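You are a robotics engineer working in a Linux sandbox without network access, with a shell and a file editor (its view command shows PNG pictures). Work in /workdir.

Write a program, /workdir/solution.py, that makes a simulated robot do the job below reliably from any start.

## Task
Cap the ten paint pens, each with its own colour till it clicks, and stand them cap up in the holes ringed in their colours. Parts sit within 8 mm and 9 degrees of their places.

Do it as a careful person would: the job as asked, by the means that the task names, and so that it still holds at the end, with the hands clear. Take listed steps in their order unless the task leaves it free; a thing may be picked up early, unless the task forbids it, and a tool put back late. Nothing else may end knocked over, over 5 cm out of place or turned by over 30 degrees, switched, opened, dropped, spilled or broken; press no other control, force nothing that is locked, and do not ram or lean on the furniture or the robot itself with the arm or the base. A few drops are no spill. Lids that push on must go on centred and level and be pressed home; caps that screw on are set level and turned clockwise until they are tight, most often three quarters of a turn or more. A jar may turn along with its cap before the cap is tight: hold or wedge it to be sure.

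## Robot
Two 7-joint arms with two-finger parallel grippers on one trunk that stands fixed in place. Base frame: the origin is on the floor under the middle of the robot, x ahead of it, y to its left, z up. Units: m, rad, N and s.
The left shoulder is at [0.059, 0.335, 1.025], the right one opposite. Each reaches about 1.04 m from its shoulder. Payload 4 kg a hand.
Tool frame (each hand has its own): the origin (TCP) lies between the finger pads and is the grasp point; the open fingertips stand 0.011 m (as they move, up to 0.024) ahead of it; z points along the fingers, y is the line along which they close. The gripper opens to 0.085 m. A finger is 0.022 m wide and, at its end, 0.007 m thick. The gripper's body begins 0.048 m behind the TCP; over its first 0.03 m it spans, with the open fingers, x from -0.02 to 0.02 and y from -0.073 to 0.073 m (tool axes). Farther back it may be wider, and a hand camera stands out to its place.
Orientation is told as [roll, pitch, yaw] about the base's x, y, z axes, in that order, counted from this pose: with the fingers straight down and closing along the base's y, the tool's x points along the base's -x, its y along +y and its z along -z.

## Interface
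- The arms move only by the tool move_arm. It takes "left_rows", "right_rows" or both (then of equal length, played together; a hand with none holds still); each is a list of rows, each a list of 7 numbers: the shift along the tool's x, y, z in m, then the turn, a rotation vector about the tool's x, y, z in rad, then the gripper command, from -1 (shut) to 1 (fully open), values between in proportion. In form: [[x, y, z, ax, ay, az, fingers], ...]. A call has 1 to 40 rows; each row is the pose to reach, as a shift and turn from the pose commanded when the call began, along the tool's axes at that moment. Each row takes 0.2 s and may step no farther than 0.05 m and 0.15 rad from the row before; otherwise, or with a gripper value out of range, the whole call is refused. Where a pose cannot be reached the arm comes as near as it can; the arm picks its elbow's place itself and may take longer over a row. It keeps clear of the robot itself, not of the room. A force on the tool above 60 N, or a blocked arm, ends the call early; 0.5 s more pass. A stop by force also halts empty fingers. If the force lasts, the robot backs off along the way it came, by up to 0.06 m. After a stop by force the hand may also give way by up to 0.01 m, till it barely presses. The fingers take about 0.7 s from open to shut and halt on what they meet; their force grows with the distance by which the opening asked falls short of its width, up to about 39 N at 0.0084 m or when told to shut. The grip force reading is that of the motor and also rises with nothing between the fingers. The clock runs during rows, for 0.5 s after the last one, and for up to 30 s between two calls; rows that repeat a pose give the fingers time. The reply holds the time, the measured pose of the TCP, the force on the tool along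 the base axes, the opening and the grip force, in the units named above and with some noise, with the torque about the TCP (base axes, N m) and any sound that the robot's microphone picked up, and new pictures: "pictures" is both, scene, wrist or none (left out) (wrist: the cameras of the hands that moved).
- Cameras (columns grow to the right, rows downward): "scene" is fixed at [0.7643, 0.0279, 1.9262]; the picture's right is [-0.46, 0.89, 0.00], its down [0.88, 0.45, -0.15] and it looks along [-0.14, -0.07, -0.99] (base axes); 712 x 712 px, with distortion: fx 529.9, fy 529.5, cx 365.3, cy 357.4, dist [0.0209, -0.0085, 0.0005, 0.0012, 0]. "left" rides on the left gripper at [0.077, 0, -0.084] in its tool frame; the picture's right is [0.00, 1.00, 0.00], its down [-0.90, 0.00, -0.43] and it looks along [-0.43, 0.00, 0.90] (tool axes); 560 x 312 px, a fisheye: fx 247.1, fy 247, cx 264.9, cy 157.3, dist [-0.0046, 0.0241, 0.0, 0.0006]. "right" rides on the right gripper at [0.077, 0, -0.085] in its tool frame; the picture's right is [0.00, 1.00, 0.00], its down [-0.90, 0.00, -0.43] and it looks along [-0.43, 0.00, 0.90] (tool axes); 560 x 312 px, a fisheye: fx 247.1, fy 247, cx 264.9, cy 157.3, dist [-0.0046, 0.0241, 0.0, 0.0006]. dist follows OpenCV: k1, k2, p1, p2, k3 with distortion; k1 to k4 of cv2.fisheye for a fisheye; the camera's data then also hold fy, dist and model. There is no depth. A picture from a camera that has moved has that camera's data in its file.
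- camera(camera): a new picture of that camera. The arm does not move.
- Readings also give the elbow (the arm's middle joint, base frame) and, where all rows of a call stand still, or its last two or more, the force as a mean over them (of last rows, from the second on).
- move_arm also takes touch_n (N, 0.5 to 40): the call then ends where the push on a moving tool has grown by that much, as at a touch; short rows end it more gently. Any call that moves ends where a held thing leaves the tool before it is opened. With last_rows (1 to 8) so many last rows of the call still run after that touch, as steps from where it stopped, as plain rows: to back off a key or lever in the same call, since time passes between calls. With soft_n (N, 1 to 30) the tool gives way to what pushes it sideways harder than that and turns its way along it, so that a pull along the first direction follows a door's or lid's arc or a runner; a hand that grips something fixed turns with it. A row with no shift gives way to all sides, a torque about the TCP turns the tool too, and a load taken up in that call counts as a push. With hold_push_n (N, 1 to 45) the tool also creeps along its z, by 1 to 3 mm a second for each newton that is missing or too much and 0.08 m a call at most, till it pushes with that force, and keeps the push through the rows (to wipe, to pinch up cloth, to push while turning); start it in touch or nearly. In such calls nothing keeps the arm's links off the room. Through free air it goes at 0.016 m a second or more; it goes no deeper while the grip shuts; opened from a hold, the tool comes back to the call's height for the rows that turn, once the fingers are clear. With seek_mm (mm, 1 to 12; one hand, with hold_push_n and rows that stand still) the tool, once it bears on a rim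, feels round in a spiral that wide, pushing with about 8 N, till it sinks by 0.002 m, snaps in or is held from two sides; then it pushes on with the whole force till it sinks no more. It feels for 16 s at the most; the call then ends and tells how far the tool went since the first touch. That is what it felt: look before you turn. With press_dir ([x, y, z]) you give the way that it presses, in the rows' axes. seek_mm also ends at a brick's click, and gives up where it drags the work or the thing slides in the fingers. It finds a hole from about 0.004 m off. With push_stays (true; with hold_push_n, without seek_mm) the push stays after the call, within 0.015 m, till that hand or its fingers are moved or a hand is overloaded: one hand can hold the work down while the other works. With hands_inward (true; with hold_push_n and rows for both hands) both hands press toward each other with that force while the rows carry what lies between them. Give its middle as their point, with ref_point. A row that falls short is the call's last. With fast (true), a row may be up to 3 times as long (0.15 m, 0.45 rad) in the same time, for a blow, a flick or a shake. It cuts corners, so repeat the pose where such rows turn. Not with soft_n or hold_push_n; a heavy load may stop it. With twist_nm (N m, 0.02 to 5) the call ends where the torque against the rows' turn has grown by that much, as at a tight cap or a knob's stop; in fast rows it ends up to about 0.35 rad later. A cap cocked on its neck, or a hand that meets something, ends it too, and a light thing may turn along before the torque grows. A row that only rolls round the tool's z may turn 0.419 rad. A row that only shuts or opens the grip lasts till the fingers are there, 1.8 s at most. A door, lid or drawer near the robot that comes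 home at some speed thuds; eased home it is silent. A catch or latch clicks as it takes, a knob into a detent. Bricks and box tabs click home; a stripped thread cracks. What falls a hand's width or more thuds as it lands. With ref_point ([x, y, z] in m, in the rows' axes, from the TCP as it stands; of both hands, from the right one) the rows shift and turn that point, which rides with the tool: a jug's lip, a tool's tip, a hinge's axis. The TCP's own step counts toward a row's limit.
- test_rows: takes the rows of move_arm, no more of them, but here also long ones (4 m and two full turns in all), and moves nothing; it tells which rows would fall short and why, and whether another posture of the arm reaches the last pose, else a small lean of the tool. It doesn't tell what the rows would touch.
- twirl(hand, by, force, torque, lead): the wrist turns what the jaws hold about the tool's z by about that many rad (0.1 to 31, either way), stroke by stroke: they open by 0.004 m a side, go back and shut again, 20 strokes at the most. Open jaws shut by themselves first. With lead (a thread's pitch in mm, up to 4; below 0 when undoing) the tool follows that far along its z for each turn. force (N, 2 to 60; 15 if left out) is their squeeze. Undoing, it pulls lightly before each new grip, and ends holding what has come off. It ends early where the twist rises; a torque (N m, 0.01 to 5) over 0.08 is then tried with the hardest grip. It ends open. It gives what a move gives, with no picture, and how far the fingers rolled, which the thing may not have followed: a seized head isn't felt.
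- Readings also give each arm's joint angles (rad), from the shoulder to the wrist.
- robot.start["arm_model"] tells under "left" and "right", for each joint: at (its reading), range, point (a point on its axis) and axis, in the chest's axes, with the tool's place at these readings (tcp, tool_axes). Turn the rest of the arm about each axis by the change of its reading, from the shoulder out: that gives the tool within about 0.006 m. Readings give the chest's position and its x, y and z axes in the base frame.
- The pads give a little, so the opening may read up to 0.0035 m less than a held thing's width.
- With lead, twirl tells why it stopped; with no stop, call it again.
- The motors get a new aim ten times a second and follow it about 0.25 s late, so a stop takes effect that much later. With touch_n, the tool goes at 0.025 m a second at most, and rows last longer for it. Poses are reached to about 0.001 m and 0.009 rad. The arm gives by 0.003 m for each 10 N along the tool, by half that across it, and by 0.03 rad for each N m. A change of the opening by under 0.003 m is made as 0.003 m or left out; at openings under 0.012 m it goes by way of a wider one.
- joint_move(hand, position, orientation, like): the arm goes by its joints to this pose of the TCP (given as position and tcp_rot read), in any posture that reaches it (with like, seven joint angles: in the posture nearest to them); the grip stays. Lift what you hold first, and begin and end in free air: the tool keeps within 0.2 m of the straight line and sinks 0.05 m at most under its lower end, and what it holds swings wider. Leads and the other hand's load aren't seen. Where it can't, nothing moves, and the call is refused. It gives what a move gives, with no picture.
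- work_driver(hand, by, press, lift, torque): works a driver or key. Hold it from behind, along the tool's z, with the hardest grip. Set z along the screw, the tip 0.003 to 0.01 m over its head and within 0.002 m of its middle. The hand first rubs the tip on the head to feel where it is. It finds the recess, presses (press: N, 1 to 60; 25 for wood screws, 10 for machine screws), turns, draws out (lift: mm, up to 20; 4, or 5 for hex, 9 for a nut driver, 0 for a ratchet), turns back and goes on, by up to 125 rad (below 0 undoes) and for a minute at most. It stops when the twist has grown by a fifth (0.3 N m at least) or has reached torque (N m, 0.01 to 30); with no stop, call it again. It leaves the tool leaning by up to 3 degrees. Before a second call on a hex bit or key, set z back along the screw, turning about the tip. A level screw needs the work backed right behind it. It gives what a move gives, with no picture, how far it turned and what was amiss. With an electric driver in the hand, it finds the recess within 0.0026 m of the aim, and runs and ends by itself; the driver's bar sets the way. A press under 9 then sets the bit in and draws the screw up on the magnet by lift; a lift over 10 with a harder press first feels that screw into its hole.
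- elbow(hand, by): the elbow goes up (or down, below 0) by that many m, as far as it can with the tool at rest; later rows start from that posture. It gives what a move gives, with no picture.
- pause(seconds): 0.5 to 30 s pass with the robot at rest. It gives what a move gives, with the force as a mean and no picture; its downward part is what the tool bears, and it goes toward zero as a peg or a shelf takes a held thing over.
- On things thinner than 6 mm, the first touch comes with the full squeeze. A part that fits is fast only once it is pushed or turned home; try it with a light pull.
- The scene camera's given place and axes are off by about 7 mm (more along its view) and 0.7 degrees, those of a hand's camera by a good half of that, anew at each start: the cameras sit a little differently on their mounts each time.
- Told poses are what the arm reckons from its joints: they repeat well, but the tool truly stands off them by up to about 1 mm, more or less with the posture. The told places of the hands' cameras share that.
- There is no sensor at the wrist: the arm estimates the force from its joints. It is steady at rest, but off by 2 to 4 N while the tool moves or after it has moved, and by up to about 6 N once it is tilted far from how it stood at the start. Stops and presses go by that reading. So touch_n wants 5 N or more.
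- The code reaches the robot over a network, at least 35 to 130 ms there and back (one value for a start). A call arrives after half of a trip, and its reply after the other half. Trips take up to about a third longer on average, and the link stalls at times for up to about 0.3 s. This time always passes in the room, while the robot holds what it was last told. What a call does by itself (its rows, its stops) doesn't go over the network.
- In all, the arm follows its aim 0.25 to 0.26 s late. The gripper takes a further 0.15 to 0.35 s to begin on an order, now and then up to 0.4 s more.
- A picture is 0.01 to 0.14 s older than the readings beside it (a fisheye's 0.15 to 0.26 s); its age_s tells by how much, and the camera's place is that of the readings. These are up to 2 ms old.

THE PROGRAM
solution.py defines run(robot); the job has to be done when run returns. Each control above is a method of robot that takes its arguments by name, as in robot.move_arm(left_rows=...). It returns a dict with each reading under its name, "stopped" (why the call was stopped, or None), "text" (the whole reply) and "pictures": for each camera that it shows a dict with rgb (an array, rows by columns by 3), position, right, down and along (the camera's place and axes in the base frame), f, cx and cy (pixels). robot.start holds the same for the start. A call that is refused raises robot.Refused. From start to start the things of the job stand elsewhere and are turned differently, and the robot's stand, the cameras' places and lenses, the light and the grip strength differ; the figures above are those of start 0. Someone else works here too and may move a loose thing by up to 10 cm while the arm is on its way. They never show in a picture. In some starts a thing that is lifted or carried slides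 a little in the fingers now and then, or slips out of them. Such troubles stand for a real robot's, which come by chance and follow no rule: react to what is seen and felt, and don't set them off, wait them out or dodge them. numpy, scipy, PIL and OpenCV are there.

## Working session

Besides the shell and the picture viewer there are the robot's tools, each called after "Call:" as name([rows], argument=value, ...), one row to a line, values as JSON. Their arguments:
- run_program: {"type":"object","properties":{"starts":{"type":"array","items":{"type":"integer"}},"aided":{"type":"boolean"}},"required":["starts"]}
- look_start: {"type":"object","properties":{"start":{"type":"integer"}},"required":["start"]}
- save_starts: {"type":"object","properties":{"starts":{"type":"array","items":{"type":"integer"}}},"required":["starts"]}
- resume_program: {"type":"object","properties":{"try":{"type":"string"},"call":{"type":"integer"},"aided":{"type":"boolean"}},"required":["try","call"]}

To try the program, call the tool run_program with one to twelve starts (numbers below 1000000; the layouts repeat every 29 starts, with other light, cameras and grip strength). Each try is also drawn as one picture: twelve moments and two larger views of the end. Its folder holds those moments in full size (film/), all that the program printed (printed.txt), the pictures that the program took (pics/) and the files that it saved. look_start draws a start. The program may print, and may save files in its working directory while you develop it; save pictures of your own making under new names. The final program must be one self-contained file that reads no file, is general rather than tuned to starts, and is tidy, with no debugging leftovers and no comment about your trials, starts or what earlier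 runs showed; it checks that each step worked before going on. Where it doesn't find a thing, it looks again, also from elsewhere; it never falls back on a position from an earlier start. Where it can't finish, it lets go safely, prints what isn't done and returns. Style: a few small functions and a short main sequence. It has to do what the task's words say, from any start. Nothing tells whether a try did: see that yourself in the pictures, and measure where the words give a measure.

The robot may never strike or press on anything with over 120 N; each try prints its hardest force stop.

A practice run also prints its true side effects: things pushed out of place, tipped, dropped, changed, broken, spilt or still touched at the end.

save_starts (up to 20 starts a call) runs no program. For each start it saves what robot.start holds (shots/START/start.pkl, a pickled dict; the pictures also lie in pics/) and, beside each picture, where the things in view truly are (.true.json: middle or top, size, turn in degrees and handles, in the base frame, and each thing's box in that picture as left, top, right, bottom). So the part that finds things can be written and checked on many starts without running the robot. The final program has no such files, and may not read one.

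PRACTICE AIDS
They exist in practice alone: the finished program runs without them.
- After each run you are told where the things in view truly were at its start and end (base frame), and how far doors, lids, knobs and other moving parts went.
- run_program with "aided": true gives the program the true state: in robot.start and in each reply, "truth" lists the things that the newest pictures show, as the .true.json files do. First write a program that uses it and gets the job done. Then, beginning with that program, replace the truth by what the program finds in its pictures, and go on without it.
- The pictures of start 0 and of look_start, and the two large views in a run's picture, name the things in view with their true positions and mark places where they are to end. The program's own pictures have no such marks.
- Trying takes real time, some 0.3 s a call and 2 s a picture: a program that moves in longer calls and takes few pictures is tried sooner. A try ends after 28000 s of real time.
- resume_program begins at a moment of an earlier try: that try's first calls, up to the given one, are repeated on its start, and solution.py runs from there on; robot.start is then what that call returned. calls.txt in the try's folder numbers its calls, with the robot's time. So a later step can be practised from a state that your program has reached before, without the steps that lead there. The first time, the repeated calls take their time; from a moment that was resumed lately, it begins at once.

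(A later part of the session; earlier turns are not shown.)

```bash
cd /workdir && cat src/a_geo.py src/b_see.py
```

```text
"""Caps ten paint pens and stands each in the hole ringed in its colour.

A pose is a 4x4 matrix in the base frame. A pen's x axis points to its nib, a cap's to its closed end.
"""
import copy
import itertools
from dataclasses import dataclass, replace

import cv2
import numpy as np
from numpy.linalg import inv, norm
from scipy.optimize import least_squares
from scipy.spatial.transform import Rotation

TABLE_Z, TRAY_FLOOR, RACK_HEIGHT, STAND_HEIGHT, HOLE_DEPTH = 0.760, 0.006, 0.021, 0.042, 0.032
PEN_R, PEN_HALF, CAP_R, CAP_HALF, CAP_SEAT = 0.0075, 0.064, 0.0085, 0.020, 0.0507
TRAY_HALF, STAND_HALF = np.array([0.090, 0.130]), np.array([0.128, 0.047])
PEGS = [(-0.064, 0.068), (0, 0.068), (0.064, 0.068), (-0.032, 0.1035), (0.032, 0.1035)]
UPPER_ARM, FOREARM, WRIST = 0.421, 0.314, 0.310
CAMERA = np.array([0.077, 0, -0.084])
SAFE_Z, REST_JOINTS = 1.05, (0, 0.6, 0, 0.8, 0, 1.7, 0)

PAINTS = {'red': (175, 38, 46), 'orange': (205, 75, 44), 'yellow': (200, 162, 24), 'green': (56, 132, 42),
          'teal': (32, 125, 100), 'blue': (40, 70, 142), 'purple': (66, 41, 86), 'pink': (190, 74, 95),
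          'brown': (76, 49, 41), 'black': (40, 40, 40)}
GROUNDS = {'cloth': (46, 48, 57), 'wood': (150, 122, 86), 'pale wood': (160, 140, 115), 'dark wood': (75, 55, 34),
           'mat': (100, 152, 112), 'white': (190, 185, 176)}
SHEENS = [('black', (32, 26, 19)), ('brown', (46, 28, 20)), ('brown', (88, 70, 67))]  # mirroring wood or a lamp
HOLES = {colour: np.array([0.046 * (i % 5) - (0.0805 if i < 5 else 0.1035), 0.023 if i < 5 else -0.023, 0])
         for i, colour in enumerate(PAINTS)}

rng = np.random.default_rng(0)


# ---------------------------------------------------------------- geometry

def place(shift=(0, 0, 0), turn=(0, 0, 0)):
    """Poses (one or many) from shifts and rotation vectors."""
    shift, turn = np.broadcast_arrays(np.asarray(shift, float), np.asarray(turn, float))
    pose = np.tile(np.eye(4), shift.shape[:-1] + (1, 1))
    pose[..., :3, :3], pose[..., :3, 3] = Rotation.from_rotvec(turn.copy()).as_matrix(), shift
    return pose


def shift(x=0.0, y=0.0, z=0.0):
    return place(np.stack(np.broadcast_arrays(x, y, z), -1))


def turn(axis, degrees):
    return place(turn=np.radians(degrees)[..., None] * np.eye(3)['xyz'.index(axis)])


def steps(pose):
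    """The shift and rotation vector of poses, side by side."""
    return np.concatenate([pose[..., :3, 3], Rotation.from_matrix(pose[..., :3, :3]).as_rotvec()], -1)


def offset(pose, others, metres, radians):
    """How far other poses lie from a pose, in units of the given shift and turn."""
    return norm(steps(inv(pose) @ others) / np.repeat((metres, radians), 3), axis=-1)


def apply(pose, points):
    return points @ np.swapaxes(pose[..., :3, :3], -1, -2) + pose[..., None, :3, 3]


def unit(v):
    return v / (norm(v, axis=-1, keepdims=True) + 1e-12)


def corners(low, high):
    return np.array(list(itertools.product(*zip(low, high))))


def rod(*rings):
    """Points round a body on the x axis, given as (x, radius) pairs."""
    angle = np.linspace(0, 2 * np.pi, 24, endpoint=False)
    return np.vstack([np.c_[np.full(24, x), r * np.cos(angle), r * np.sin(angle)] for x, r in rings])


def beads(start, end, radius):
    """A row of balls (x, y, z, radius) from start to end."""
    count = int(norm(np.subtract(end, start)) / max(0.6 * radius, 0.003)) + 2
    return np.c_[np.linspace(start, end, count), np.full(count, radius)]


def border(half, z, radius):
    x, y = half - radius
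    loop = [(x, y, z), (x, -y, z), (-x, -y, z), (-x, y, z), (x, y, z)]
    return np.vstack([beads(a, b, radius) for a, b in zip(loop, loop[1:])])


@dataclass(eq=False)
class Thing:
    kind: str
    colour: str = ''
    pose: np.ndarray = None
    misses: tuple = ()

    def __str__(self):
        return ' '.join(filter(None, ('the', self.colour, self.kind)))

    def parts(self):
        """Convex pieces of the thing: the colours that each shows, and points that span it."""
        paint, white = (self.colour,), ('white',)
        barrel, cap = rod((-PEN_HALF, PEN_R), (0.032, PEN_R)), rod((-CAP_HALF, CAP_R), (CAP_HALF, CAP_R))
        if self.kind == 'cap':
            return [(paint, cap)]
        if self.kind == 'pen':
            return [(paint, barrel), (paint + white, barrel), (white, rod((0.032, 0.0066), (0.044, 0.0066), (0.055, 0.003))),
                    (paint, rod((0.055, 0.0025), (PEN_HALF, 0.001)))]
        if self.kind == 'capped pen':
            return [(paint, barrel), (paint + white, barrel), (paint, cap + (CAP_SEAT, 0, 0))]
        if self.kind == 'tray':
            return [(('wood', 'pale wood', 'dark wood'), corners((*-TRAY_HALF, 0), (*TRAY_HALF, 0.0095)))]
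        return [((colour,), rod((0, 0.0183))[:, ::-1] + at) for colour, at in HOLES.items()]

    def pieces(self):
        """Convex pieces that cover the thing where it is."""
        if self.kind == 'stand':
            return [apply(self.pose, corners((*-STAND_HALF, -STAND_HEIGHT), (*STAND_HALF, 0)))]
        return [apply(self.pose, points) for _, points in self.parts()]

    def balls(self):
        """Balls that fill the thing where it is."""
        if self.kind == 'cap':
            balls = beads((-0.0135, 0, 0), (0.0135, 0, 0), CAP_R)
        elif self.kind == 'tray':
            outward = np.sign(self.pose[1, 3])
            pegs = [beads((x, y * outward, 0.008), (x, y * outward, 0.0175), 0.0045) for x, y in PEGS]
            racks = [beads((x, -0.12 * outward, 0.016), (x, 0.038 * outward, 0.016), 0.003) for x in (-0.051, 0.019)]
            balls = np.vstack([border(TRAY_HALF, 0.008, 0.002), *pegs, *racks])
        elif self.kind == 'stand':
            balls = np.vstack([border(STAND_HALF + 0.002, -0.007, 0.009), border(STAND_HALF + 0.002, -0.024, 0.009),
                               border(STAND_HALF, -0.021, 0.021), border(STAND_HALF - 0.015, -0.021, 0.021)])
        else:
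            balls = beads((-0.058, 0, 0), (0.054 if self.kind == 'pen' else 0.065, 0, 0), PEN_R)
        return np.c_[apply(self.pose, balls[:, :3]), balls[:, 3]]


# ---------------------------------------------------------------- seeing

def cloth_tint(tone):
    """How the tint of each pixel differs from the table cloth's, and whether it is about as dark."""
    tint = cv2.blur(tone, (5, 5)) - np.log(np.add(GROUNDS['cloth'], 12, dtype=np.float32))
    shade = tint.mean(-1, keepdims=True)
    return tint - shade, np.abs(shade[..., 0]) < 0.55


def white_balance(rgb):
    """Gains that give the table cloth its usual tint."""
    tint, dark = cloth_tint(np.log(rgb.astype(np.float32) + 12))
    cast = np.zeros(3)
    for reach in (0.10, 0.065, 0.04, 0.04):
        near = tint[dark & (norm(tint - cast, axis=-1) < reach)]
        cast = near.mean(0) if len(near) else cast
    return np.exp(-1.25 * cast).astype(np.float32)


def even_light(tone):
    """Takes out the slow drift of tint across a picture, as the cloth shows it."""
    tint, dark = cloth_tint(tone)
    cast = 0
    for reach in (0.07, 0.04):
        cloth = (dark & (norm(tint - cast, axis=-1) < reach)).astype(np.float32)
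        cast = cv2.blur(tint * cloth[..., None], (71, 71)) / (cv2.blur(cloth, (71, 71))[..., None] + 0.02)
    return tone - cast


def colour_shares(tone):
    """For each known colour, how likely each pixel is to show it, allowing for shade, gloss and grain."""
    odds = dict.fromkeys([*PAINTS, *GROUNDS], 0)
    for name, rgb in [*PAINTS.items(), *GROUNDS.items(), *SHEENS]:
        gloss = 8 if name in PAINTS else 0
        mean = np.add(rgb, 12.0 + gloss)
        shade, shine = 0.33 * np.array(rgb) / mean, (3 + 1.5 * gloss) / mean
        spread = np.outer(shade, shade) + np.outer(shine, shine) + np.diag((1.5 / mean) ** 2 + 0.028 ** 2)
        whiten = np.linalg.cholesky(inv(spread)).astype(np.float32)
        miss = (((tone - np.log(mean).astype(np.float32)) @ whiten) ** 2).sum(-1)
        odds[name] += np.linalg.det(whiten) * (1 if name in PAINTS else 2) * (1 + miss / 8) ** -5.5
    total = sum(odds.values()) + 0.15
    shares = {name: (value / total).astype(np.float32) for name, value in odds.items()}
    sides = shares['cloth'], 1 - shares['cloth'] - shares['black'] - shares['brown']
    for name in ('black', 'brown'):  # the blurred edge between cloth and anything brighter looks like these
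        shares[name] *= 1 - np.minimum(*(cv2.dilate(side, np.ones((5, 5))) for side in sides))
    return shares


def outline(points, eye, spacing):
    """Evenly spaced points on a convex piece's outline as seen from eye, with their outward normals."""
    middle = points.mean(0)
    ahead = unit(middle - eye)
    across = np.linalg.svd(ahead[None])[2][1:]
    flat = (points - eye) @ across.T / ((points - eye) @ ahead)[:, None] * norm(middle - eye)
    hull = cv2.convexHull(flat.astype(np.float32) * 1000, returnPoints=False)[:, 0]
    hull = np.r_[hull, hull[0]]
    way = np.r_[0, np.cumsum(norm(np.diff(flat[hull], axis=0), axis=1))]
    stops = np.linspace(0, way[-1], int(np.clip(way[-1] / spacing, 10, 90)), endpoint=False)
    edge = np.column_stack([np.interp(stops, way, axis) for axis in points[hull].T])
    normal = unit(np.cross(np.roll(edge, -1, 0) - np.roll(edge, 1, 0), edge - eye))
    return edge, normal * np.sign((normal * (edge - middle)).sum())


class View:
    """One picture from a hand's fisheye camera. depth tells how far one can see at each pixel, given the blockers."""

    def __init__(self, picture, hand, blockers=()):
        self.picture, self.hand = picture, hand
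        self.told = place(picture['position'])
        self.told[:3, :3] = np.column_stack([picture[axis] for axis in ('right', 'down', 'along')])
        self.rgb = cv2.GaussianBlur(picture['rgb'].astype(np.float32), (0, 0), 0.6) * hand.gain
        self.shares = colour_shares(even_light(np.log(self.rgb + 12)))
        rows, columns = np.indices(self.rgb.shape[:2])
        self.depth = np.float32(9) * (np.hypot(columns - picture['cx'], rows - picture['cy']) < 1.1 * picture['f'])
        for points in blockers:
            covered = self.cover([points])
            self.depth[covered] = self.depth[covered].clip(max=self.distance(points.mean(0)) - 0.015)

    @property
    def pose(self):
        return self.told @ self.hand.mount

    def pixels(self, points, pose=None):
        pic = self.picture
        local = apply(inv(self.pose if pose is None else pose), points)
        off_axis = norm(local[..., :2], axis=-1) + 1e-9
        angle = np.arctan2(off_axis, local[..., 2])
        bent = angle * np.polyval([*pic['dist'][::-1], 1], angle ** 2)
        return local[..., :2] * (bent / off_axis)[..., None] * (pic['f'], pic['fy']) + (pic['cx'], pic['cy'])

    def distance(self, points):
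        return norm(points - self.pose[:3, 3], axis=-1)

    def sample(self, image, points, method=cv2.INTER_LINEAR):
        return cv2.remap(image, self.pixels(points).astype(np.float32), None, method)

    def shows(self, points):
        return self.sample(self.depth, points, cv2.INTER_NEAREST) > self.distance(points)

    def share(self, looks):
        """How likely each pixel is to show one of these colours, with thin glints filled in."""
        return cv2.morphologyEx(sum(self.shares[name] for name in looks), cv2.MORPH_CLOSE, np.ones((7, 7)))

    def cover(self, pieces, margin=0):
        """The pixels that convex pieces cover."""
        covered = np.zeros(self.depth.shape, np.uint8)
        for points in pieces:
            if apply(inv(self.pose), points)[:, 2].min() > 0.005:
                cv2.fillPoly(covered, [np.round(self.pixels(outline(points, self.pose[:3, 3], 0.002)[0])).astype(np.int32)], 1)
        return cv2.dilate(covered, None, iterations=margin) > 0

    def without(self, pieces, margin=0):
        """The same view with the pixels left out that convex pieces cover."""
        view = copy.copy(self)
        view.depth = self.depth * ~self.cover(pieces, margin)
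        return view


def maximise(merit, spread, rounds=10, count=100):
    """Cross-entropy search round zero; returns the best trial."""
    best, mean, scatter = np.zeros(len(spread)), np.zeros(len(spread)), np.eye(len(spread))
    for _ in range(rounds):
        trials = np.vstack([best, mean, rng.multivariate_normal(mean, scatter, count)])
        elite = trials[np.argsort(-merit(trials * spread))[:count // 7]]
        scatter = 0.2 * scatter + 0.4 * np.cov(elite.T) + 0.3 * (elite - mean).T @ (elite - mean) / len(elite)
        best, mean = elite[0], elite.mean(0)
    return best * spread


def grounds_round(looks):
    """The colours that surround a thing of these colours where it lies on the table."""
    return [name for name in GROUNDS if name not in (*looks, 'white')]


def marks_of(parts, pose, view, lying):
    """For each part in sight: layers to read, probes across its outline, their weight and whether it is all paint."""
    eye = (inv(pose) @ view.pose[:, 3])[:3]
    for looks, points in parts:
        edge, normal = outline(points, eye, 0.003)
        pixel = normal * norm(edge - eye, axis=1, keepdims=True) / view.picture['f']
        probes = edge + np.array([-3.0, -1.0, 1.0, 3.0, 6.0])[:, None, None] * pixel
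        seen = view.shows(apply(pose, probes[:4])).all(0)
        if seen.any():
            clutter = (1 - view.share(grounds_round(looks))) * (view.depth > 1) if lying else 0 * view.depth
            layers = np.dstack([np.where(view.depth > 0, view.share(looks), np.nan), clutter, np.sqrt(view.rgb)])
            yield view, layers, probes[:, seen], max(norm(eye), 0.2) ** -4, 'white' not in looks


def fit(parts, guess, views, spread, stiffness=0.005, lying=False):
    """Moves a thing from its guessed pose till its outlines meet the colour edges in the views.

    spread gives the expected error along and about the thing's axes. Returns the pose and the match, 0 to 1;
    a thing that is lying matches less amid clutter, and any thing less where little of it shows.
    """
    marks = [mark for view in views for mark in marks_of(parts, guess, view, lying)]
    if not marks:
        return guess, 0.0
    weights, painted = np.repeat([mark[3:] for mark in marks], [mark[2].shape[1] for mark in marks], 0).T
    weights = weights / max(weights.sum(), 20 * weights.max())

    def read(moves):
        poses = guess @ place(moves[:, :3], moves[:, 3:])
        found = [view.sample(layers, apply(poses, probes.reshape(-1, 3))).reshape(len(poses), 5, -1, 5) for view, layers, probes, *_ in marks]
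        deep, inner, outer, far, beyond = np.concatenate(found, 2).swapaxes(0, 1)
        wide, fine = np.nan_to_num((deep - far)[..., 0]), np.nan_to_num((inner - outer)[..., 0])
        sharp = np.tanh(norm((inner - outer)[..., 2:], axis=-1) / 5)
        return 0.6 * wide + 0.4 * fine + sharp * wide.clip(0), wide * (1 - 0.7 * beyond[..., 1])

    spread = np.asarray(spread, float) + 1e-9
    move = maximise(lambda m: read(m)[0] @ weights - stiffness * ((m / spread) ** 2).sum(1), spread)
    shown = read(move[None])[1][0] * weights
    whole, paint = shown.sum(), shown @ painted * weights.sum() / (weights @ painted + 1e-9)
    return guess @ place(move[:3], move[3:]), np.sqrt(max(whole, 0) * max(paint, 0))


def from_above(views, looks, xs, ys, height):
    """A map of how much a level plane shows these colours; the nearest views count most."""
    grid = np.stack(np.meshgrid(xs, ys, [height], indexing='ij'), -1)[:, :, 0]
    weights = [view.shows(grid) / view.distance(grid) ** 4 for view in views]
    return sum(w * view.sample(view.share(looks), grid) for view, w in zip(views, weights)) / (sum(weights) + 1)


def front_edge(views):
    """The x at which the table cloth begins."""
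    xs = np.arange(0.34, 0.72, 0.003)
    cloth = from_above(views, ('cloth',), xs, np.arange(-0.55, 0.55, 0.005), TABLE_Z).mean(1)
    return xs[8 + np.convolve(cloth, np.repeat((1, -1), 8), 'valid').argmax()]


def scan(parts, views, height, low, high, yaws, count=3, cell=0.003):
    """The likeliest level poses of a thing at this height, with its middle between low and high."""
    shapes = [(looks, *outline(points, np.array([0, 0, 10.0]), 0.009)) for looks, points in parts]
    pad = int(max(norm(edge, axis=1).max() for _, edge, _ in shapes) / cell) + 5
    xs, ys = (np.arange(a - pad * cell, b + pad * cell, cell) for a, b in zip(low, high))
    maps = {looks: [from_above(views, names, xs, ys, height) for names in (looks, grounds_round(looks))] for looks, _ in parts}
    rows, columns = len(xs) - 2 * pad, len(ys) - 2 * pad
    scores = np.zeros((len(yaws), rows, columns), np.float32)
    for (score, yaw), (looks, edge, normal) in itertools.product(zip(scores, yaws), shapes):
        for shown, offset in zip(maps[looks], (-0.004, 0.007)):
            for i, j, _ in np.round(apply(turn('z', yaw), edge + offset * normal) / cell).astype(int) + pad:
                score += shown[i:i + rows, j:j + columns]
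    poses = []
    for _ in range(count):
        k, i, j = np.unravel_index(scores.argmax(), scores.shape)
        poses.append(shift(xs[i + pad], ys[j + pad], height) @ turn('z', yaws[k]))
        scores[:, max(i - 8, 0):i + 9, max(j - 8, 0):j + 9] = -np.inf
    return poses
```

```bash
cd /workdir && cat src/c_hand.py src/d_table.py
```

```text
# ---------------------------------------------------------------- the arms

class Setback(Exception):
    """A step did not work out; what is known of the things is up to date, so it can be tried anew."""


def fingertip(width):
    return 0.0245 - 0.0135 * (width / 0.085) ** 2


def hand_boxes(width, inner=None):
    """Boxes (low, high) that make up the +y half of a hand; inner takes in what the pads sweep as they shut."""
    gap, tip = width / 2, fingertip(width)
    return np.array([[(-0.011, inner or gap, tip - 0.010), (0.011, gap + 0.007, tip)],
                     [(-0.011, inner or gap, tip - 0.042), (0.011, gap + 0.013, tip - 0.007)],
                     [(-0.018, gap, -0.048), (0.018, gap + 0.034, tip - 0.042)],
                     [(-0.020, -0.020, -0.100), (0.020, max(0.065, gap + 0.03), -0.045)],
                     [(-0.056, -0.020, -0.140), (0.040, 0.040, -0.080)],
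                     [(0.040, -0.017, -0.125), (0.099, 0.018, -0.080)],
                     [(-0.080, -0.020, -0.330), (0.046, 0.046, -0.140)]])


def clearance(poses, boxes, balls):
    """For each tool pose, the least gap between the boxes, mirrored in y, and balls given as x, y, z, radius."""
    local = apply(inv(poses), balls[:, :3]).astype(np.float32)
    x, y, z = local[..., 0], np.abs(local[..., 1]), local[..., 2]
    least = np.full(len(poses), 1.0)
    for low, high in boxes.astype(np.float32):
        dx, dy, dz = (np.maximum(a - v, v - b) for a, b, v in zip(low, high, (x, y, z)))
        gaps = np.sqrt(dx.clip(0) ** 2 + dy.clip(0) ** 2 + dz.clip(0) ** 2) + np.maximum(np.maximum(dx, dy), dz).clip(max=0)
        least = np.minimum(least, (gaps - balls[:, 3]).min(1, initial=1.0))
    return least


def box_corners(boxes):
    return [corners(*box) * (1, side, 1) for box in boxes for side in (1, -1)]


def over(value, limit, scale):
    return (np.maximum(value - limit, 0) / scale) ** 2


def aim(target, distance, heading=0, tilt=0, twist=0):
    """A tool pose that points at target, tilted from straight down toward heading, the camera on the far side."""
    return place(target) @ turn('z', heading) @ turn('y', -tilt) @ turn('x', 180) @ turn('z', twist) @ shift(z=-distance)


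class Hand:
    """One arm with its gripper and camera. hold is its load's pose in the tool frame; shunned are poses that led to a setback."""

    def __init__(self, name, start):
        self.name, self.side = name, 1 if name == 'left' else -1
        self.shoulder = start['chest position'] + np.array(start['arm_model'][name]['point'][1]) @ start['chest axes']
        self.gain = white_balance(start['pictures'][name]['rgb'])
        self.mount, self.opening, self.load, self.hold, self.shunned = np.eye(4), 0.03, None, None, []
        self.read(start)

    def read(self, reply):
        self.pose = place(reply[self.name + '_position'], Rotation.from_euler('xyz', reply[self.name + '_tcp_rot']).as_rotvec())
        self.pose = self.pose @ turn('y', 180)
        self.width, self.joints, self.elbow = (reply[f'{self.name}_{key}'] for key in ('grip_width', 'joint angles', 'elbow'))
        if self.load:
            self.load.pose = self.pose @ self.hold

    def take(self, thing, pose):
        """Notes that the fingers hold a thing in about this pose."""
        self.load, self.hold = thing, centred(inv(self.pose) @ pose)
        thing.pose = self.pose @ self.hold

    def posture(self, poses):
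        """With the elbow up: the stretch from shoulder to wrist, the wrist's bend, its downward share and its roll."""
        x, z = poses[..., :3, 0], poses[..., :3, 2]
        wrist = poses[..., :3, 3] - WRIST * z - self.shoulder
        stretch, outward = norm(wrist, axis=-1), unit(wrist * (1, 1, 0))
        at_wrist = np.arccos(((stretch ** 2 + FOREARM ** 2 - UPPER_ARM ** 2) / (2 * stretch * FOREARM)).clip(-1, 1))
        slope = np.arcsin(wrist[..., 2] / stretch) - at_wrist
        ahead = (z * outward).sum(-1)
        bend = np.arccos((ahead * np.cos(slope) + z[..., 2] * np.sin(slope)).clip(-1, 1))
        droop = ahead * np.sin(slope) - z[..., 2] * np.cos(slope)
        level = outward - (ahead / (1.001 - z[..., 2]))[..., None] * (z - (0, 0, 1))
        roll = np.arctan2((np.cross(level, x) * z).sum(-1), (level * x).sum(-1)) - 0.8 * np.cross(outward, z)[..., 2]
        return stretch, bend, droop, (roll * self.side + np.pi) % (2 * np.pi) - np.pi

    def strain(self, poses):
        """0 for easy poses, about 2 at the edge of the arm's range and far more beyond it."""
        stretch, bend, droop, roll = self.posture(poses)
        return (over(stretch, 0.66, 0.05) + over(stretch, 0.72, 0.003) + over(-stretch, -0.38, 0.05)
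                + over(bend, 1.5, 0.3) + over(bend, 1.85, 0.03) + over(-droop, -0.4, 0.2)
                + over(np.abs(roll), 1.2, 1.2) + over(np.abs(roll), 2.6, 0.08)
                + sum(6 * np.exp(-offset(pose, poses, 0.15, 0.4) ** 2) for pose in self.shunned))

    def elbow_sags(self):
        sideways = unit(np.cross(self.pose[:3, 3] - WRIST * self.pose[:3, 2] - self.shoulder, (0, 0, 1)))
        return abs((self.elbow - self.shoulder) @ sideways) > 0.1

    def raised(self, pose, height):
        """The pose lifted to a height, and drawn in where it would then be out of reach."""
        if height <= pose[2, 3]:
            return pose
        pose = shift(z=height - pose[2, 3]) @ pose
        wrist = pose[:3, 3] - WRIST * pose[:3, 2] - self.shoulder
        excess = norm(wrist[:2]) - np.sqrt(max(0.71 ** 2 - wrist[2] ** 2, 0))
        return place(-max(excess, 0) * unit(wrist * (1, 1, 0))) @ pose

    def legs(self, goals):
        """For each goal in turn, the poses a row apart that lead there, rolling the way the last joint can."""
        legs, last_joint = [], self.joints[6]
        for start, goal in zip([self.pose, *goals], goals):
            change = inv(start) @ goal
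            swing = unit(np.cross((0, 0, 1), change[:3, 2])) * np.arccos(change[2, 2].clip(-1, 1))
            twist = steps(place(turn=-swing) @ change)[5]
            if abs(twist) + norm(swing) > 0.3:
                wanted = (self.posture(goal)[3] - last_joint) * self.side
                twist += 2 * np.pi * np.round((wanted - twist) / (2 * np.pi))
            last_joint += twist * self.side
            count = int(max(norm(change[:3, 3]) / 0.048, np.hypot(norm(swing), twist) / 0.145)) + 1
            part = np.arange(1, count + 1)[:, None] / count
            legs.append(start @ place(part * change[:3, 3], part * swing) @ place(turn=part * (0, 0, twist)))
        return legs

    def boxes(self):
        return hand_boxes(max(self.width, self.opening))

    def pieces(self):
        return [apply(self.pose, points) for points in box_corners(hand_boxes(self.width))]

    def balls(self, pose=np.eye(4), loaded=False):
        """Balls along the edges of the hand, and through its load if asked, were the hand at this pose."""
        edges = [np.linspace(points[k], points[k + 1], 5) for points in box_corners(self.boxes()) for k in (0, 2, 4, 6)]
        balls = np.c_[apply(pose, np.vstack(edges)), np.full(5 * len(edges), 0.001)]
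        return np.vstack([balls, replace(self.load, pose=pose @ self.hold).balls()]) if loaded and self.load else balls


def in_step(routes):
    """The poses of each hand, row by row, such that all hands begin each leg of their routes together."""
    legs = {hand: hand.legs(goals) for hand, goals in routes.items()}
    counts = np.max([[len(leg) for leg in way] for way in legs.values()], 0)
    return {hand: np.concatenate([leg[np.arange(count).clip(max=len(leg) - 1)] for leg, count in zip(way, counts)])
            for hand, way in legs.items()}


def as_rows(hand, origin, poses):
    """The argument that has a hand pass through poses, starting from origin."""
    return {hand.name + '_rows': np.c_[steps(inv(origin) @ poses), np.full(len(poses), hand.opening / 0.0425 - 1)].tolist()}


def crowding(routes):
    """0 where the hands and their loads keep well clear of each other along their routes."""
    paths = in_step(routes)
    return sum(over(-clearance(inv(paths[a]) @ paths[b], b.boxes(), a.balls(loaded=True)), -0.03, 0.01).sum()
               for a, b in itertools.permutations(paths))


class Rig:
    """Both arms; every move keeps the hands' readings up to date."""

    def __init__(self, robot):
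        self.robot = robot
        self.hands = [Hand(name, robot.start) for name in ('left', 'right')]

    def other(self, hand):
        return self.hands[hand is self.hands[0]]

    def holder(self, thing):
        return next((hand for hand in self.hands if hand.load is thing), None)

    def call(self, control, **arguments):
        try:
            reply = control(**arguments)
        except self.robot.Refused as refusal:
            raise Setback(f'a move was refused: {refusal}') from None
        for hand in self.hands:
            hand.read(reply)
        for hand in self.hands:
            if hand.load and hand.width < 0.009:
                lost, hand.load = hand.load, None
                lost.pose = None
                raise Setback(f'{lost} slipped from the {hand.name} hand')
        return reply

    def move(self, routes, settle=0, **options):
        """Moves each given hand through its list of poses, then rests for settle rows."""
        paths = in_step(routes)
        length, origins = max(map(len, paths.values())) + settle, {hand: hand.pose for hand in routes}
        for first in range(0, length, 40):
            for hand, path in paths.items():
                poses = path[np.arange(first, min(first + 40, length)).clip(max=len(path) - 1)]
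                options.update(as_rows(hand, origins[hand], poses))
                origins[hand] = poses[-1]
            reply = self.call(self.robot.move_arm, **options)
            if reply['stopped']:
                break
        return reply

    def go(self, routes, settle=2):
        """A move through free air, which has to arrive."""
        stopped = self.move(routes, settle)['stopped']
        for hand, route in routes.items():
            if stopped or offset(hand.pose, route[-1], 0.006, 0.05) > 1:
                hand.shunned.append(route[-1])
                raise Setback(f'the {hand.name} hand did not get to its goal ({stopped or "out of reach"})')

    def falling_short(self, routes):
        """The hands that could not follow their routes."""
        rows = {}
        for hand, path in in_step(routes).items():
            rows.update(as_rows(hand, hand.pose, path[::-len(path) // 40][::-1]))
        verdict = self.robot.test_rows(**rows)['text']
        return [hand for hand in routes if f'{hand.name} hand would fall short' in verdict]

    def lift_elbows(self):
        for hand in self.hands:
            if hand.elbow_sags():
                self.call(self.robot.elbow, hand=hand.name, by=0.3)

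    def unwind(self):
        """Takes the hands up and apart, and the arms by their joints into the posture of rest."""
        raised = {hand: hand.raised(hand.pose, 1.1) for hand in self.hands}
        self.move({hand: [pose, shift(y=0.12 * hand.side) @ pose] for hand, pose in raised.items()}, settle=1)
        for hand in self.hands:
            self.call(self.robot.joint_move, hand=hand.name, position=[0.6, 0.4 * hand.side, 1.12],
                      orientation=[0, 0, np.pi], like=list(REST_JOINTS))

    def fingers(self, hand, opening):
        hand.opening = opening
        self.move({hand: [hand.pose]})

    def pieces(self):
        return [piece for hand in self.hands for piece in hand.pieces()]

    def look(self, *hands):
        return [View(self.robot.camera(camera=hand.name)['pictures'][hand.name], hand, self.pieces()) for hand in hands]


# ---------------------------------------------------------------- the table

class Table:
    """What is known of the things. A thing's pose is None while it is lost."""

    def __init__(self, edge):
        self.edge = edge
        self.stand, self.trays = Thing('stand'), [Thing('tray'), Thing('tray')]
        self.pens = {colour: Thing('pen', colour) for colour in PAINTS}
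        self.caps = {colour: Thing('cap', colour) for colour in PAINTS}
        self.stood = []

    def things(self, but=()):
        every = [self.stand, *self.trays, *self.pens.values(), *self.caps.values()]
        return [thing for thing in every if thing.pose is not None and thing not in but]

    def balls(self, but=()):
        return np.vstack([np.zeros((0, 4))] + [thing.balls() for thing in self.things(but)])

    def floor(self, point):
        """The height of what lies under a point."""
        tops = [(tray, TRAY_HALF, TRAY_FLOOR) for tray in self.trays] + [(self.stand, STAND_HALF, STAND_HEIGHT)]
        return TABLE_Z + max([0] + [height for thing, half, height in tops if thing.pose is not None
                                    and (np.abs((inv(thing.pose) @ (*point[:3], 1))[:2]) < half).all()])

    def resting(self, pose, height):
        """The pose moved up or down to this height over what lies under it."""
        return shift(z=self.floor(pose[:3, 3]) + height - pose[2, 3]) @ pose

    def settled(self, thing):
        """The pose that a thing takes when it is let go just over the table."""
        x, y, z = thing.pose[:3, 0]
        level = place(thing.pose[:3, 3]) @ turn('z', np.degrees(np.arctan2(y, x)))
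        if abs(z) < 0.7:
            return self.resting(level, CAP_R)
        return self.resting(level, CAP_HALF if thing.kind == 'cap' else PEN_HALF) @ turn('y', -90 * np.sign(z))

    def seat(self, colour):
        """The pose of a pen that stands in its hole."""
        return self.stand.pose @ place(HOLES[colour]) @ shift(z=PEN_HALF - HOLE_DEPTH) @ turn('y', -90)

    def strip(self, margin=0.0):
        """The low and high corner of the stretch of cloth along the table's front where the work lies."""
        return np.array([self.edge - min(margin, 0.005), -0.62 - margin]), np.array([self.edge + 0.29 + margin, 0.62 + margin])

    def guesses(self, thing, views, low, high):
        """Poses between low and high in which the thing may rest."""
        if thing.kind == 'stand':
            return scan(thing.parts(), views, TABLE_Z + STAND_HEIGHT, low, high, np.arange(0, 360, 4), 1)
        if thing.kind == 'tray':
            return scan(thing.parts(), views, TABLE_Z, low, high, np.arange(-40, 41, 4), 1)
        if thing.kind == 'cap':
            end = [((thing.colour,), rod((0, CAP_R))[:, ::-1])]
            return ([self.resting(pose, CAP_R) for pose in scan(thing.parts(), views, TABLE_Z + 0.011, low, high, np.arange(0, 180, 15), 4)]
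                    + [self.resting(pose, CAP_HALF) @ turn('y', -90) for pose in scan(end, views, TABLE_Z + 0.036, low, high, [0], 3)])
        return [self.resting(pose, RACK_HEIGHT - TRAY_FLOOR if self.floor(pose[:3, 3]) == TABLE_Z + TRAY_FLOOR else CAP_R)
                for pose in scan(thing.parts(), views, TABLE_Z + 0.018, low, high, np.arange(0, 360, 6), 3)]

    def unhidden(self, thing, views):
        """The views without what might be mistaken for the thing."""
        hiders = [self.pens[colour] for colour in self.stood]
        if thing.kind != 'stand':
            hiders += [self.stand, self.pens[thing.colour]] if thing.kind == 'cap' else [self.stand]
        pieces = [piece for other in hiders if other.pose is not None for piece in other.pieces()]
        return [view.without(pieces, 1) for view in views]

    def put(self, thing, pose):
        thing.pose = pose
        if thing is self.stand and pose is not None:
            for colour in self.stood:
                self.pens[colour].pose = self.seat(colour)

    def lose(self, thing, reason):
        """Notes that a thing is not where it was thought to be."""
        thing.misses, thing.pose = (*thing.misses, thing.pose[:2, 3]), None
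        return Setback(f'{thing} {reason}')

    def doubt(self, thing, pose):
        """What speaks against a find at this pose: clutter begins behind the strip, and a miss may have been there."""
        return 0.12 * (pose[0, 3] > self.strip()[1][0]) + 0.08 * sum(norm(pose[:2, 3] - miss) < 0.02 for miss in thing.misses)

    def find(self, thing, views, low, high):
        """Looks for a thing between low and high; sets its pose, or None."""
        views = self.unhidden(thing, views)
        guesses = [(guess, 0) for guess in self.guesses(thing, views, low, high)] + [(thing.pose, 0.08)] * (thing.pose is not None)
        found = [(*slide(thing, guess, views, 0.004), bonus) for guess, bonus in guesses]
        pose = max(found, key=lambda find: find[1] + find[2] - 2 * self.doubt(thing, find[0]))[0]
        pose, match = slide(thing, pose, views, 0.0015)
        if thing.colour:
            propped = fit(thing.parts(), pose, views, (0.003, 0.003, 0.008, 0, 0.1, 0.03), lying=True)
            if propped[1] > match + 0.1:
                pose, match = propped
        thing.match = match; thing.last = pose
        self.put(thing, pose if match - self.doubt(thing, pose) > 0.42 else None)

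    def recheck(self, thing, views):
        """Confirms and refines a thing's pose from close by."""
        views = self.unhidden(thing, views)
        pose, match = slide(thing, slide(thing, thing.pose, views, 0.004)[0], views, 0.0015)
        thing.match = match
        if match - self.doubt(thing, pose) < 0.3:
            raise self.lose(thing, 'is not where it was')
        self.put(thing, pose)

    def refresh(self, thing, views, but):
        """Brings a thing and its neighbours up to date."""
        for other in self.things(but=[thing, *but]):
            gap = norm(other.balls()[:, :3] - thing.pose[:3, 3], axis=1).min()
            if other.kind in ('cap', 'tray') and gap < 0.05:
                pose, match = slide(other, other.pose, views, 0.0015)
                other.pose = pose if match > 0.5 else other.pose
            elif other is self.stand and gap < 0.15:
                other.match = slide(other, other.pose, self.unhidden(other, views), 0.002)[1]
                if other.match < 0.15 and sum(view.shows(apply(other.pose, np.array([list(HOLES.values())]))).sum() for view in views) > 3:
                    raise self.lose(other, 'has been moved')
        self.recheck(thing, views)

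    def find_all(self, views, but=(), margin=0.0):
        self.find(self.stand, views, *self.strip())
        for tray, side in zip(self.trays, (1, -1)):
            self.find(tray, views, (self.edge + 0.04, 0.3 * side - 0.25), (self.edge + 0.27, 0.3 * side + 0.25))
        for thing in [*self.pens.values(), *self.caps.values()]:
            if thing not in but and thing.colour not in self.stood:
                self.find(thing, views, *self.strip(margin if thing.pose is None else 0))


def slide(thing, guess, views, error):
    """Fits a thing that rests on a level surface, where it can only shift and swivel."""
    up, size = np.abs(guess[2, :3]) > 0.7, {'cap': 0.03, 'stand': 0.2, 'tray': 0.2}.get(thing.kind, 0.1)
    return fit(thing.parts(), guess, views, np.r_[error * ~up, error / size * up * (0, 1, 1)], 0.002, lying=True)


def fit_held(hand, views):
    """Fits a hand's load, which can only slide and swivel between the pads. Returns its pose and the match."""
    parts, pads, best = hand.load.parts(), hand.pose @ shift(z=TIP - 0.01), (None, -1)
    for angle, depth in itertools.product((0, -10, 10, -22, 22, -36, 36), (0, -0.012, 0.012)):
        if (abs(angle) <= 10 and not depth) or best[1] < 0.4:
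            guess = pads @ shift(z=depth) @ turn('y', angle) @ inv(pads) @ hand.load.pose
            pose, _ = fit(parts, guess, views, (0.005, 0.0003, 0.005, 0, 0.06, 0.003))
            pose, match = fit(parts, pose, views, (0.001, 0.0005, 0.001, 0, 0.02, 0.005))
            best = max(best, (pose, match - 0.003 * abs(angle) - 4 * abs(depth)), key=lambda found: found[1])
    return best


def ring_sightings(view, stand):
    """Where the view shows the middles of the stand's rings: pairs of a place on the stand and a pixel."""
    guess = scan(stand.parts(), [view], stand.pose[2, 3], stand.pose[:2, 3] - 0.03, stand.pose[:2, 3] + 0.03,
                 np.degrees(steps(stand.pose)[5]) + np.arange(-4, 5, 2), 1)[0]
    pose = fit(stand.parts(), guess, [view], (0.003, 0.003, 0.003, 0.01, 0.01, 0.02))[0]
    for (looks, points), hole in zip(stand.parts(), HOLES.values()):
        if view.shows(apply(pose, (points - hole) * 1.3 + hole)[None]).all():
            ring, match = fit([(looks, points - hole)], pose @ place(hole), [view], (0.001, 0.001, 0, 0, 0, 0))
            if match > 0.5:
                yield hole, view.pixels(ring[None, :3, 3])[0]


def solve_mounts(hands, views, stand):
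    """Corrects where the cameras sit on the hands, so that all views agree on the stand; tells whether they do."""
    sightings = [(view, *map(np.array, zip(*seen))) for view in views if (seen := list(ring_sightings(view, stand)))]
    if any(sum(len(holes) for view, holes, _ in sightings if view.hand is hand) < 12 for hand in hands):
        return False
    level = place((*stand.pose[:2, 3], TABLE_Z + STAND_HEIGHT), (0, 0, steps(stand.pose)[5]))
    expected = np.array([(1, 1, 0.0015, 0.01, 0.01, 1)] + [(0.004,) * 3 + (0.007,) * 3] * 2).ravel()

    def misses(x):
        moved, *mounts = place(*np.split(x.reshape(3, 6), 2, axis=1))
        return np.concatenate([(view.pixels(apply(level @ moved, holes), view.told @ mounts[hands.index(view.hand)]) - pixels).ravel()
                               for view, holes, pixels in sightings] + [0.5 * x / expected])

    best = least_squares(misses, np.zeros(18), x_scale=0.01, loss='soft_l1', f_scale=0.5)
    solve_mounts.last=best,sightings,level
    if best.fun[:-18].std() > 0.8:
        return False
    moved, hands[0].mount, hands[1].mount = place(*np.split(best.x.reshape(3, 6), 2, axis=1))
    stand.pose = level @ moved
    return True
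```

```bash
cd /workdir && cat src/e_plan.py src/g_run.py
```

```text
# ---------------------------------------------------------------- planning

HOVER, APART, TIP = 0.07, 0.075, fingertip(0.016)


def hold_at(station, deep, lean):
    """A rod's pose in the tool frame: gripped at station along it, the fingertips deep past its axis.

    At lean 0 its x axis points to the camera's side, at 90 into the hand.
    """
    return shift(z=TIP - deep) @ turn('y', lean) @ shift(x=-station)


def holds_across(*stations):
    return [hold_at(station, 0.009, lean) for station in stations for lean in (0, 180)]


def lean_of(hold):
    return np.degrees(np.arctan2(-hold[2, 0], hold[0, 0]))


def centred(hold):
    """The nearest pose that shut fingers allow."""
    return shift(x=hold[0, 3], z=hold[2, 3]) @ turn('y', lean_of(hold))


def tightness(gap):
    return over(-gap, -0.004, 0.0025) + over(-gap, 0, 0.001)


def plan_pick(hand, thing, table, station):
    """The grip on a lying or upright rod with the most room round the fingers: its cost, tool pose and opening."""
    middle, is_cap, upright = thing.pose[:3, 3], thing.kind == 'cap', abs(thing.pose[2, 0]) > 0.7
    balls = table.balls(but=[thing])
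    distance = norm(balls[:, :3] - middle, axis=1)
    balls = balls[(distance < 0.075) | ((distance < 0.25) & (balls[:, 2] + balls[:, 3] > TABLE_Z + 0.035))]
    boxes, floor = hand_boxes(0.0205, CAP_R), table.floor(middle)
    tips = np.vstack(box_corners(boxes[:4]))
    if upright:
        base = place(middle) @ turn('y', -90)
        starts = [(base @ turn('x', roll), 90, 0, (0.003, 0.002, 15, 35)) for roll in (0, 90, 180, 270)]
        station, deep = 0.008, 0.008
    else:
        axis = thing.pose[:3, 0]
        base = place(middle) @ turn('z', np.degrees(np.arctan2(axis[1], axis[0]))) @ turn('y', -np.degrees(np.arcsin(axis[2])))
        starts = [(base @ turn('x', 180), 0, flip, (0.01, 0.003, 15, 12)) for flip in (0, 180)]
        deep = 0.0055 if is_cap else 0.009
    plans = []
    for base, lean, flip, spread in starts:
        def tools(m):
            return base @ turn('x', m[:, 3]) @ inv(hold_at(station + m[:, 0], deep + m[:, 1], lean + m[:, 2])) @ turn('z', flip)

        def cost(m):
            poses = tools(m)
            return (tightness(clearance(poses, boxes, balls)) + tightness(apply(poses, tips)[..., 2].min(1) - floor + 0.002)
                    + over(-m[:, 1], 0, 0.005) + over(-deep - m[:, 1], 0.002, 0.001) + over(m[:, 1], 0, 0.003)
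                    + (m[:, 0] / 0.014) ** 2 + over(np.abs(m[:, 0]), 0.018, 0.002)
                    + over(np.arccos(-poses[:, 2, 2].clip(-1, 1)), 0, 0.8)
                    + hand.strain(poses @ shift(z=-HOVER)) + over(hand.posture(poses)[0], 0.715, 0.003)
                    + 0.1 * norm(steps(inv(hand.pose) @ poses)[:, 3:], axis=1))

        best = maximise(lambda m: -cost(m), np.array(spread), 9, 140)[None]
        spare = clearance(tools(best), boxes, balls)[0] - 0.003
        plans.append((cost(best)[0], tools(best)[0], 0.0205 + np.clip(spare, 0, 0.006)))
        plan_pick.last=plans[-1][0],best[0]+(0,deep,0,0),spare+.003
        plans[-1]+=(plan_pick.last,)
    best=min(plans, key=lambda plan: plan[0]); plan_pick.last=best[3]
    return best[:3]


def beside(holder_pose, pose):
    """A place for the second hand from which it can come straight in to pose."""
    return place(APART * (holder_pose[:3, 2] - pose[:3, 2])) @ pose


def hidden(points):
    """How far points in a hand's tool frame lie behind its fingers or outside its camera's picture."""
    x, y, z = np.moveaxis(points - CAMERA, -1, 0)
    up, side = x / z.clip(0.01), np.abs(y) / z.clip(0.01)
    return (over(-up, 0.55 + 0.3 * side.clip(max=0.7), 0.2) + over(up, 0.12, 0.1) + over(side, 1.3, 0.2)).mean(-1)


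def plan_show(holder, second, grip):
    """Where the second hand waits beside its grip so that each camera sees the other's load, all in the pen's frame."""
    first = inv(holder.hold)
    along = np.linspace(-0.12, 0.06, 13)
    poses = beside(first, grip) @ shift(x=along)
    cost = (hidden(apply(inv(poses), np.linspace((-0.05, 0, 0), (0.07, 0, 0), 5))) + np.abs(along)
            + over(-clearance(poses, second.boxes(), holder.balls(first, loaded=True)), -0.035, 0.01))
    if second.load:
        cost += 2 * hidden(apply(inv(first) @ poses @ second.hold, rod((-CAP_HALF, 0), (CAP_HALF, 0))))
    return cost.min(), poses[cost.argmin()]


def plan_meeting(holder, second, holds, centre):
    """Places holder's pen in the air for the second hand to have it in one of holds.

    Returns the pen's pose, and in its frame the second hand's waiting pose, its roll about the pen and the hold.
    """
    options = list(itertools.product(range(0, 360, 30), holds))
    grips = np.array([turn('x', roll) @ inv(hold) for roll, hold in options])
    first = inv(holder.hold)
    gaps = clearance(grips, second.boxes(), holder.balls(first))
    between = np.degrees(np.arccos((grips[:, :3, 1] @ first[:3, 1]).clip(-1, 1)))
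    awkward = tightness(gaps - 0.003) + ((between - 90) / 40) ** 2
    heading, rise, spin = np.array(list(itertools.product(range(0, 360, 20), range(-45, 61, 15), range(0, 360, 20)))).T
    pens = place(centre) @ turn('z', heading) @ turn('y', -rise) @ turn('x', spin) @ shift(x=-0.02)

    def cost(hand, poses):
        lowest = apply(poses, np.vstack(box_corners(hand_boxes(0.03)[4:])))[..., 2].min(-1)
        return (hand.strain(poses) + over(poses[:, 2, 2], -0.6, 0.4) + over(hand.side * poses[:, 1, 2], -0.4, 0.3)
                + over(-lowest, -0.96, 0.02))

    own = cost(holder, pens @ first) + (rise / 90) ** 2
    pens, own = pens[np.argsort(own)[:250]], np.sort(own)[:250]
    plans = []
    for k in np.argsort(awkward)[:24]:
        unseen, show = plan_show(holder, second, grips[k])
        total = own + awkward[k] + unseen + cost(second, pens @ grips[k]) + cost(second, pens @ show)
        plans.append((total.min(), pens[total.argmin()], show, *options[k]))
    plan_meeting.last=min(plan[0] for plan in plans)
    return min(plans, key=lambda plan: plan[0])[1:]


def plan_standing(hand, hold, table, colour):
    """The cost and tool pose of the easiest way to stand a pen that is held so."""
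    yaw, short = np.array(list(itertools.product(range(0, 360, 10), (0, 0.007, 0.014)))).T
    poses = table.seat(colour) @ turn('x', yaw) @ shift(x=short) @ inv(hold)
    balls = np.vstack([table.stand.balls()] + [table.pens[other].balls() for other in table.stood])
    cost = (hand.strain(poses) + hand.strain(shift(z=0.145 - short) @ poses) + 60 * short
            + tightness(clearance(poses, hand_boxes(0.026), balls) - 0.002)
            + over(np.arccos(-poses[:, 2, 2].clip(-1, 1)), 0, 0.9) + over(poses[:, 2, 2], -0.5, 0.05))
    return cost.min(), poses[cost.argmin()]


def plan_watch(watcher, hole, worker, pose):
    """A pose from which to see a pen go into its hole, clear of the hand at pose that brings it."""
    heading, tilt = np.array(list(itertools.product(range(20, 130, 10), (45, 55)))).T
    poses = aim(hole + (0, 0, 0.04), 0.21, -watcher.side * heading, tilt)
    gaps = clearance(poses, hand_boxes(0.03), np.vstack([worker.balls(shift(z=z) @ pose) for z in (0, 0.07, 0.145)]))
    sideways = np.abs(unit(poses[:, :2, 2]) @ pose[:2, 1])
    return poses[np.argmin(watcher.strain(poses) + over(-gaps, -0.07, 0.02) + over(-sideways, -1, 0.5))]


def plan_lift(hand, goal, table):
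    """A hand's pose and its goal, both lifted just enough for it to pass over what stands on the table."""
    standing = np.array([table.pens[colour].pose[:2, 3] for colour in table.stood]).reshape(-1, 2)
    for height in (0, 0.88, 0.94, 1.0, SAFE_Z):
        start, end = hand.raised(hand.pose, height), hand.raised(goal, height)
        points = apply(np.vstack([start[None], hand.legs([start, end])[1]]), hand.balls(loaded=True)[:, :3]).reshape(-1, 3)
        near = (norm(points[:, None, :2] - standing, axis=2) < 0.06).any(1)
        if (points[:, 2] > TABLE_Z + np.where(near, 0.175, 0.055)).all():
            break
    return start, end


def plan_routes(goals, table):
    """Routes for both hands that keep them off the table's things and off each other, the best first."""
    lifts = {hand: plan_lift(hand, goal, table) for hand, goal in goals.items()}
    plans = [{hand: [*lifts[hand], goal] for hand, goal in goals.items()}]
    for apart in (0.06, 0.12, 0.2):
        plans.append({})
        for hand, goal in goals.items():
            start, end = (hand.raised(pose, SAFE_Z) for pose in (hand.pose, goal))
            plans[-1][hand] = [start, *(shift(y=apart * hand.side) @ pose for pose in (start, end)), end, goal]
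    costs = [2 * k + crowding(routes) for k, routes in enumerate(plans)]
    return [plans[k] for k in np.argsort(costs) if costs[k] < min(costs) + 7]


def plan_laying(hand, table):
    """The tool pose that sets the hand's load down on a free patch of cloth."""
    low, high = table.strip(-0.08)
    x, y = np.array(list(itertools.product(np.linspace(low[0], high[0], 8), np.linspace(low[1], high[1], 50)))).T
    lean, spots = lean_of(hand.hold), np.c_[x, y, np.full(len(x), TABLE_Z)]
    poses = aim(spots, 0, -20 * hand.side) @ turn('y', np.round(lean / 90) * 90 - lean) @ place(-hand.hold[:3, 3])
    lowest = apply(poses @ hand.hold, np.vstack([points for _, points in hand.load.parts()]))[..., 2].min(1)
    poses = shift(z=TABLE_Z + 0.001 - lowest) @ poses
    balls = table.balls(but=[hand.load])
    room = (norm(spots[:, None, :2] - balls[:, :2], axis=2) - np.where(balls[:, 2] > TABLE_Z + 0.06, 0.06, 0)).min(1, initial=1)
    cost = (over(-room, -0.05 if hand.load.kind == 'cap' else -0.09, 0.005) + hand.strain(poses @ shift(z=-HOVER))
            + 5 * norm(spots - hand.pose[:3, 3], axis=1) + [100 * (table.floor(spot) > TABLE_Z) for spot in spots])
    return poses[cost.argmin()]


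def attempt(step, *arguments, tries=1):
    """Tries a step till it works; tells whether it did."""
    for _ in range(tries):
        try:
            step(*arguments)
            return True
        except Setback as setback:
            print('Setback:', setback)
    return False


def run(robot):
    job, rounds = Job(robot), dict.fromkeys(PAINTS, 0)
    if attempt(job.prepare, tries=2):
        while todo := [colour for colour in PAINTS if colour not in job.table.stood and rounds[colour] < 4]:
            colour = min(todo, key=lambda colour: (rounds[colour], job.difficulty(colour)))
            rounds[colour] += 1
            if not attempt(job.finish_pen, colour, tries=4):
                attempt(job.let_go, tries=3)
    attempt(job.let_go, tries=3)
    undone = [colour for colour in PAINTS if colour not in job.table.stood]
    print('Not done: ' + ', '.join(undone) if undone else 'All ten pens are capped and stand in their holes.')
```

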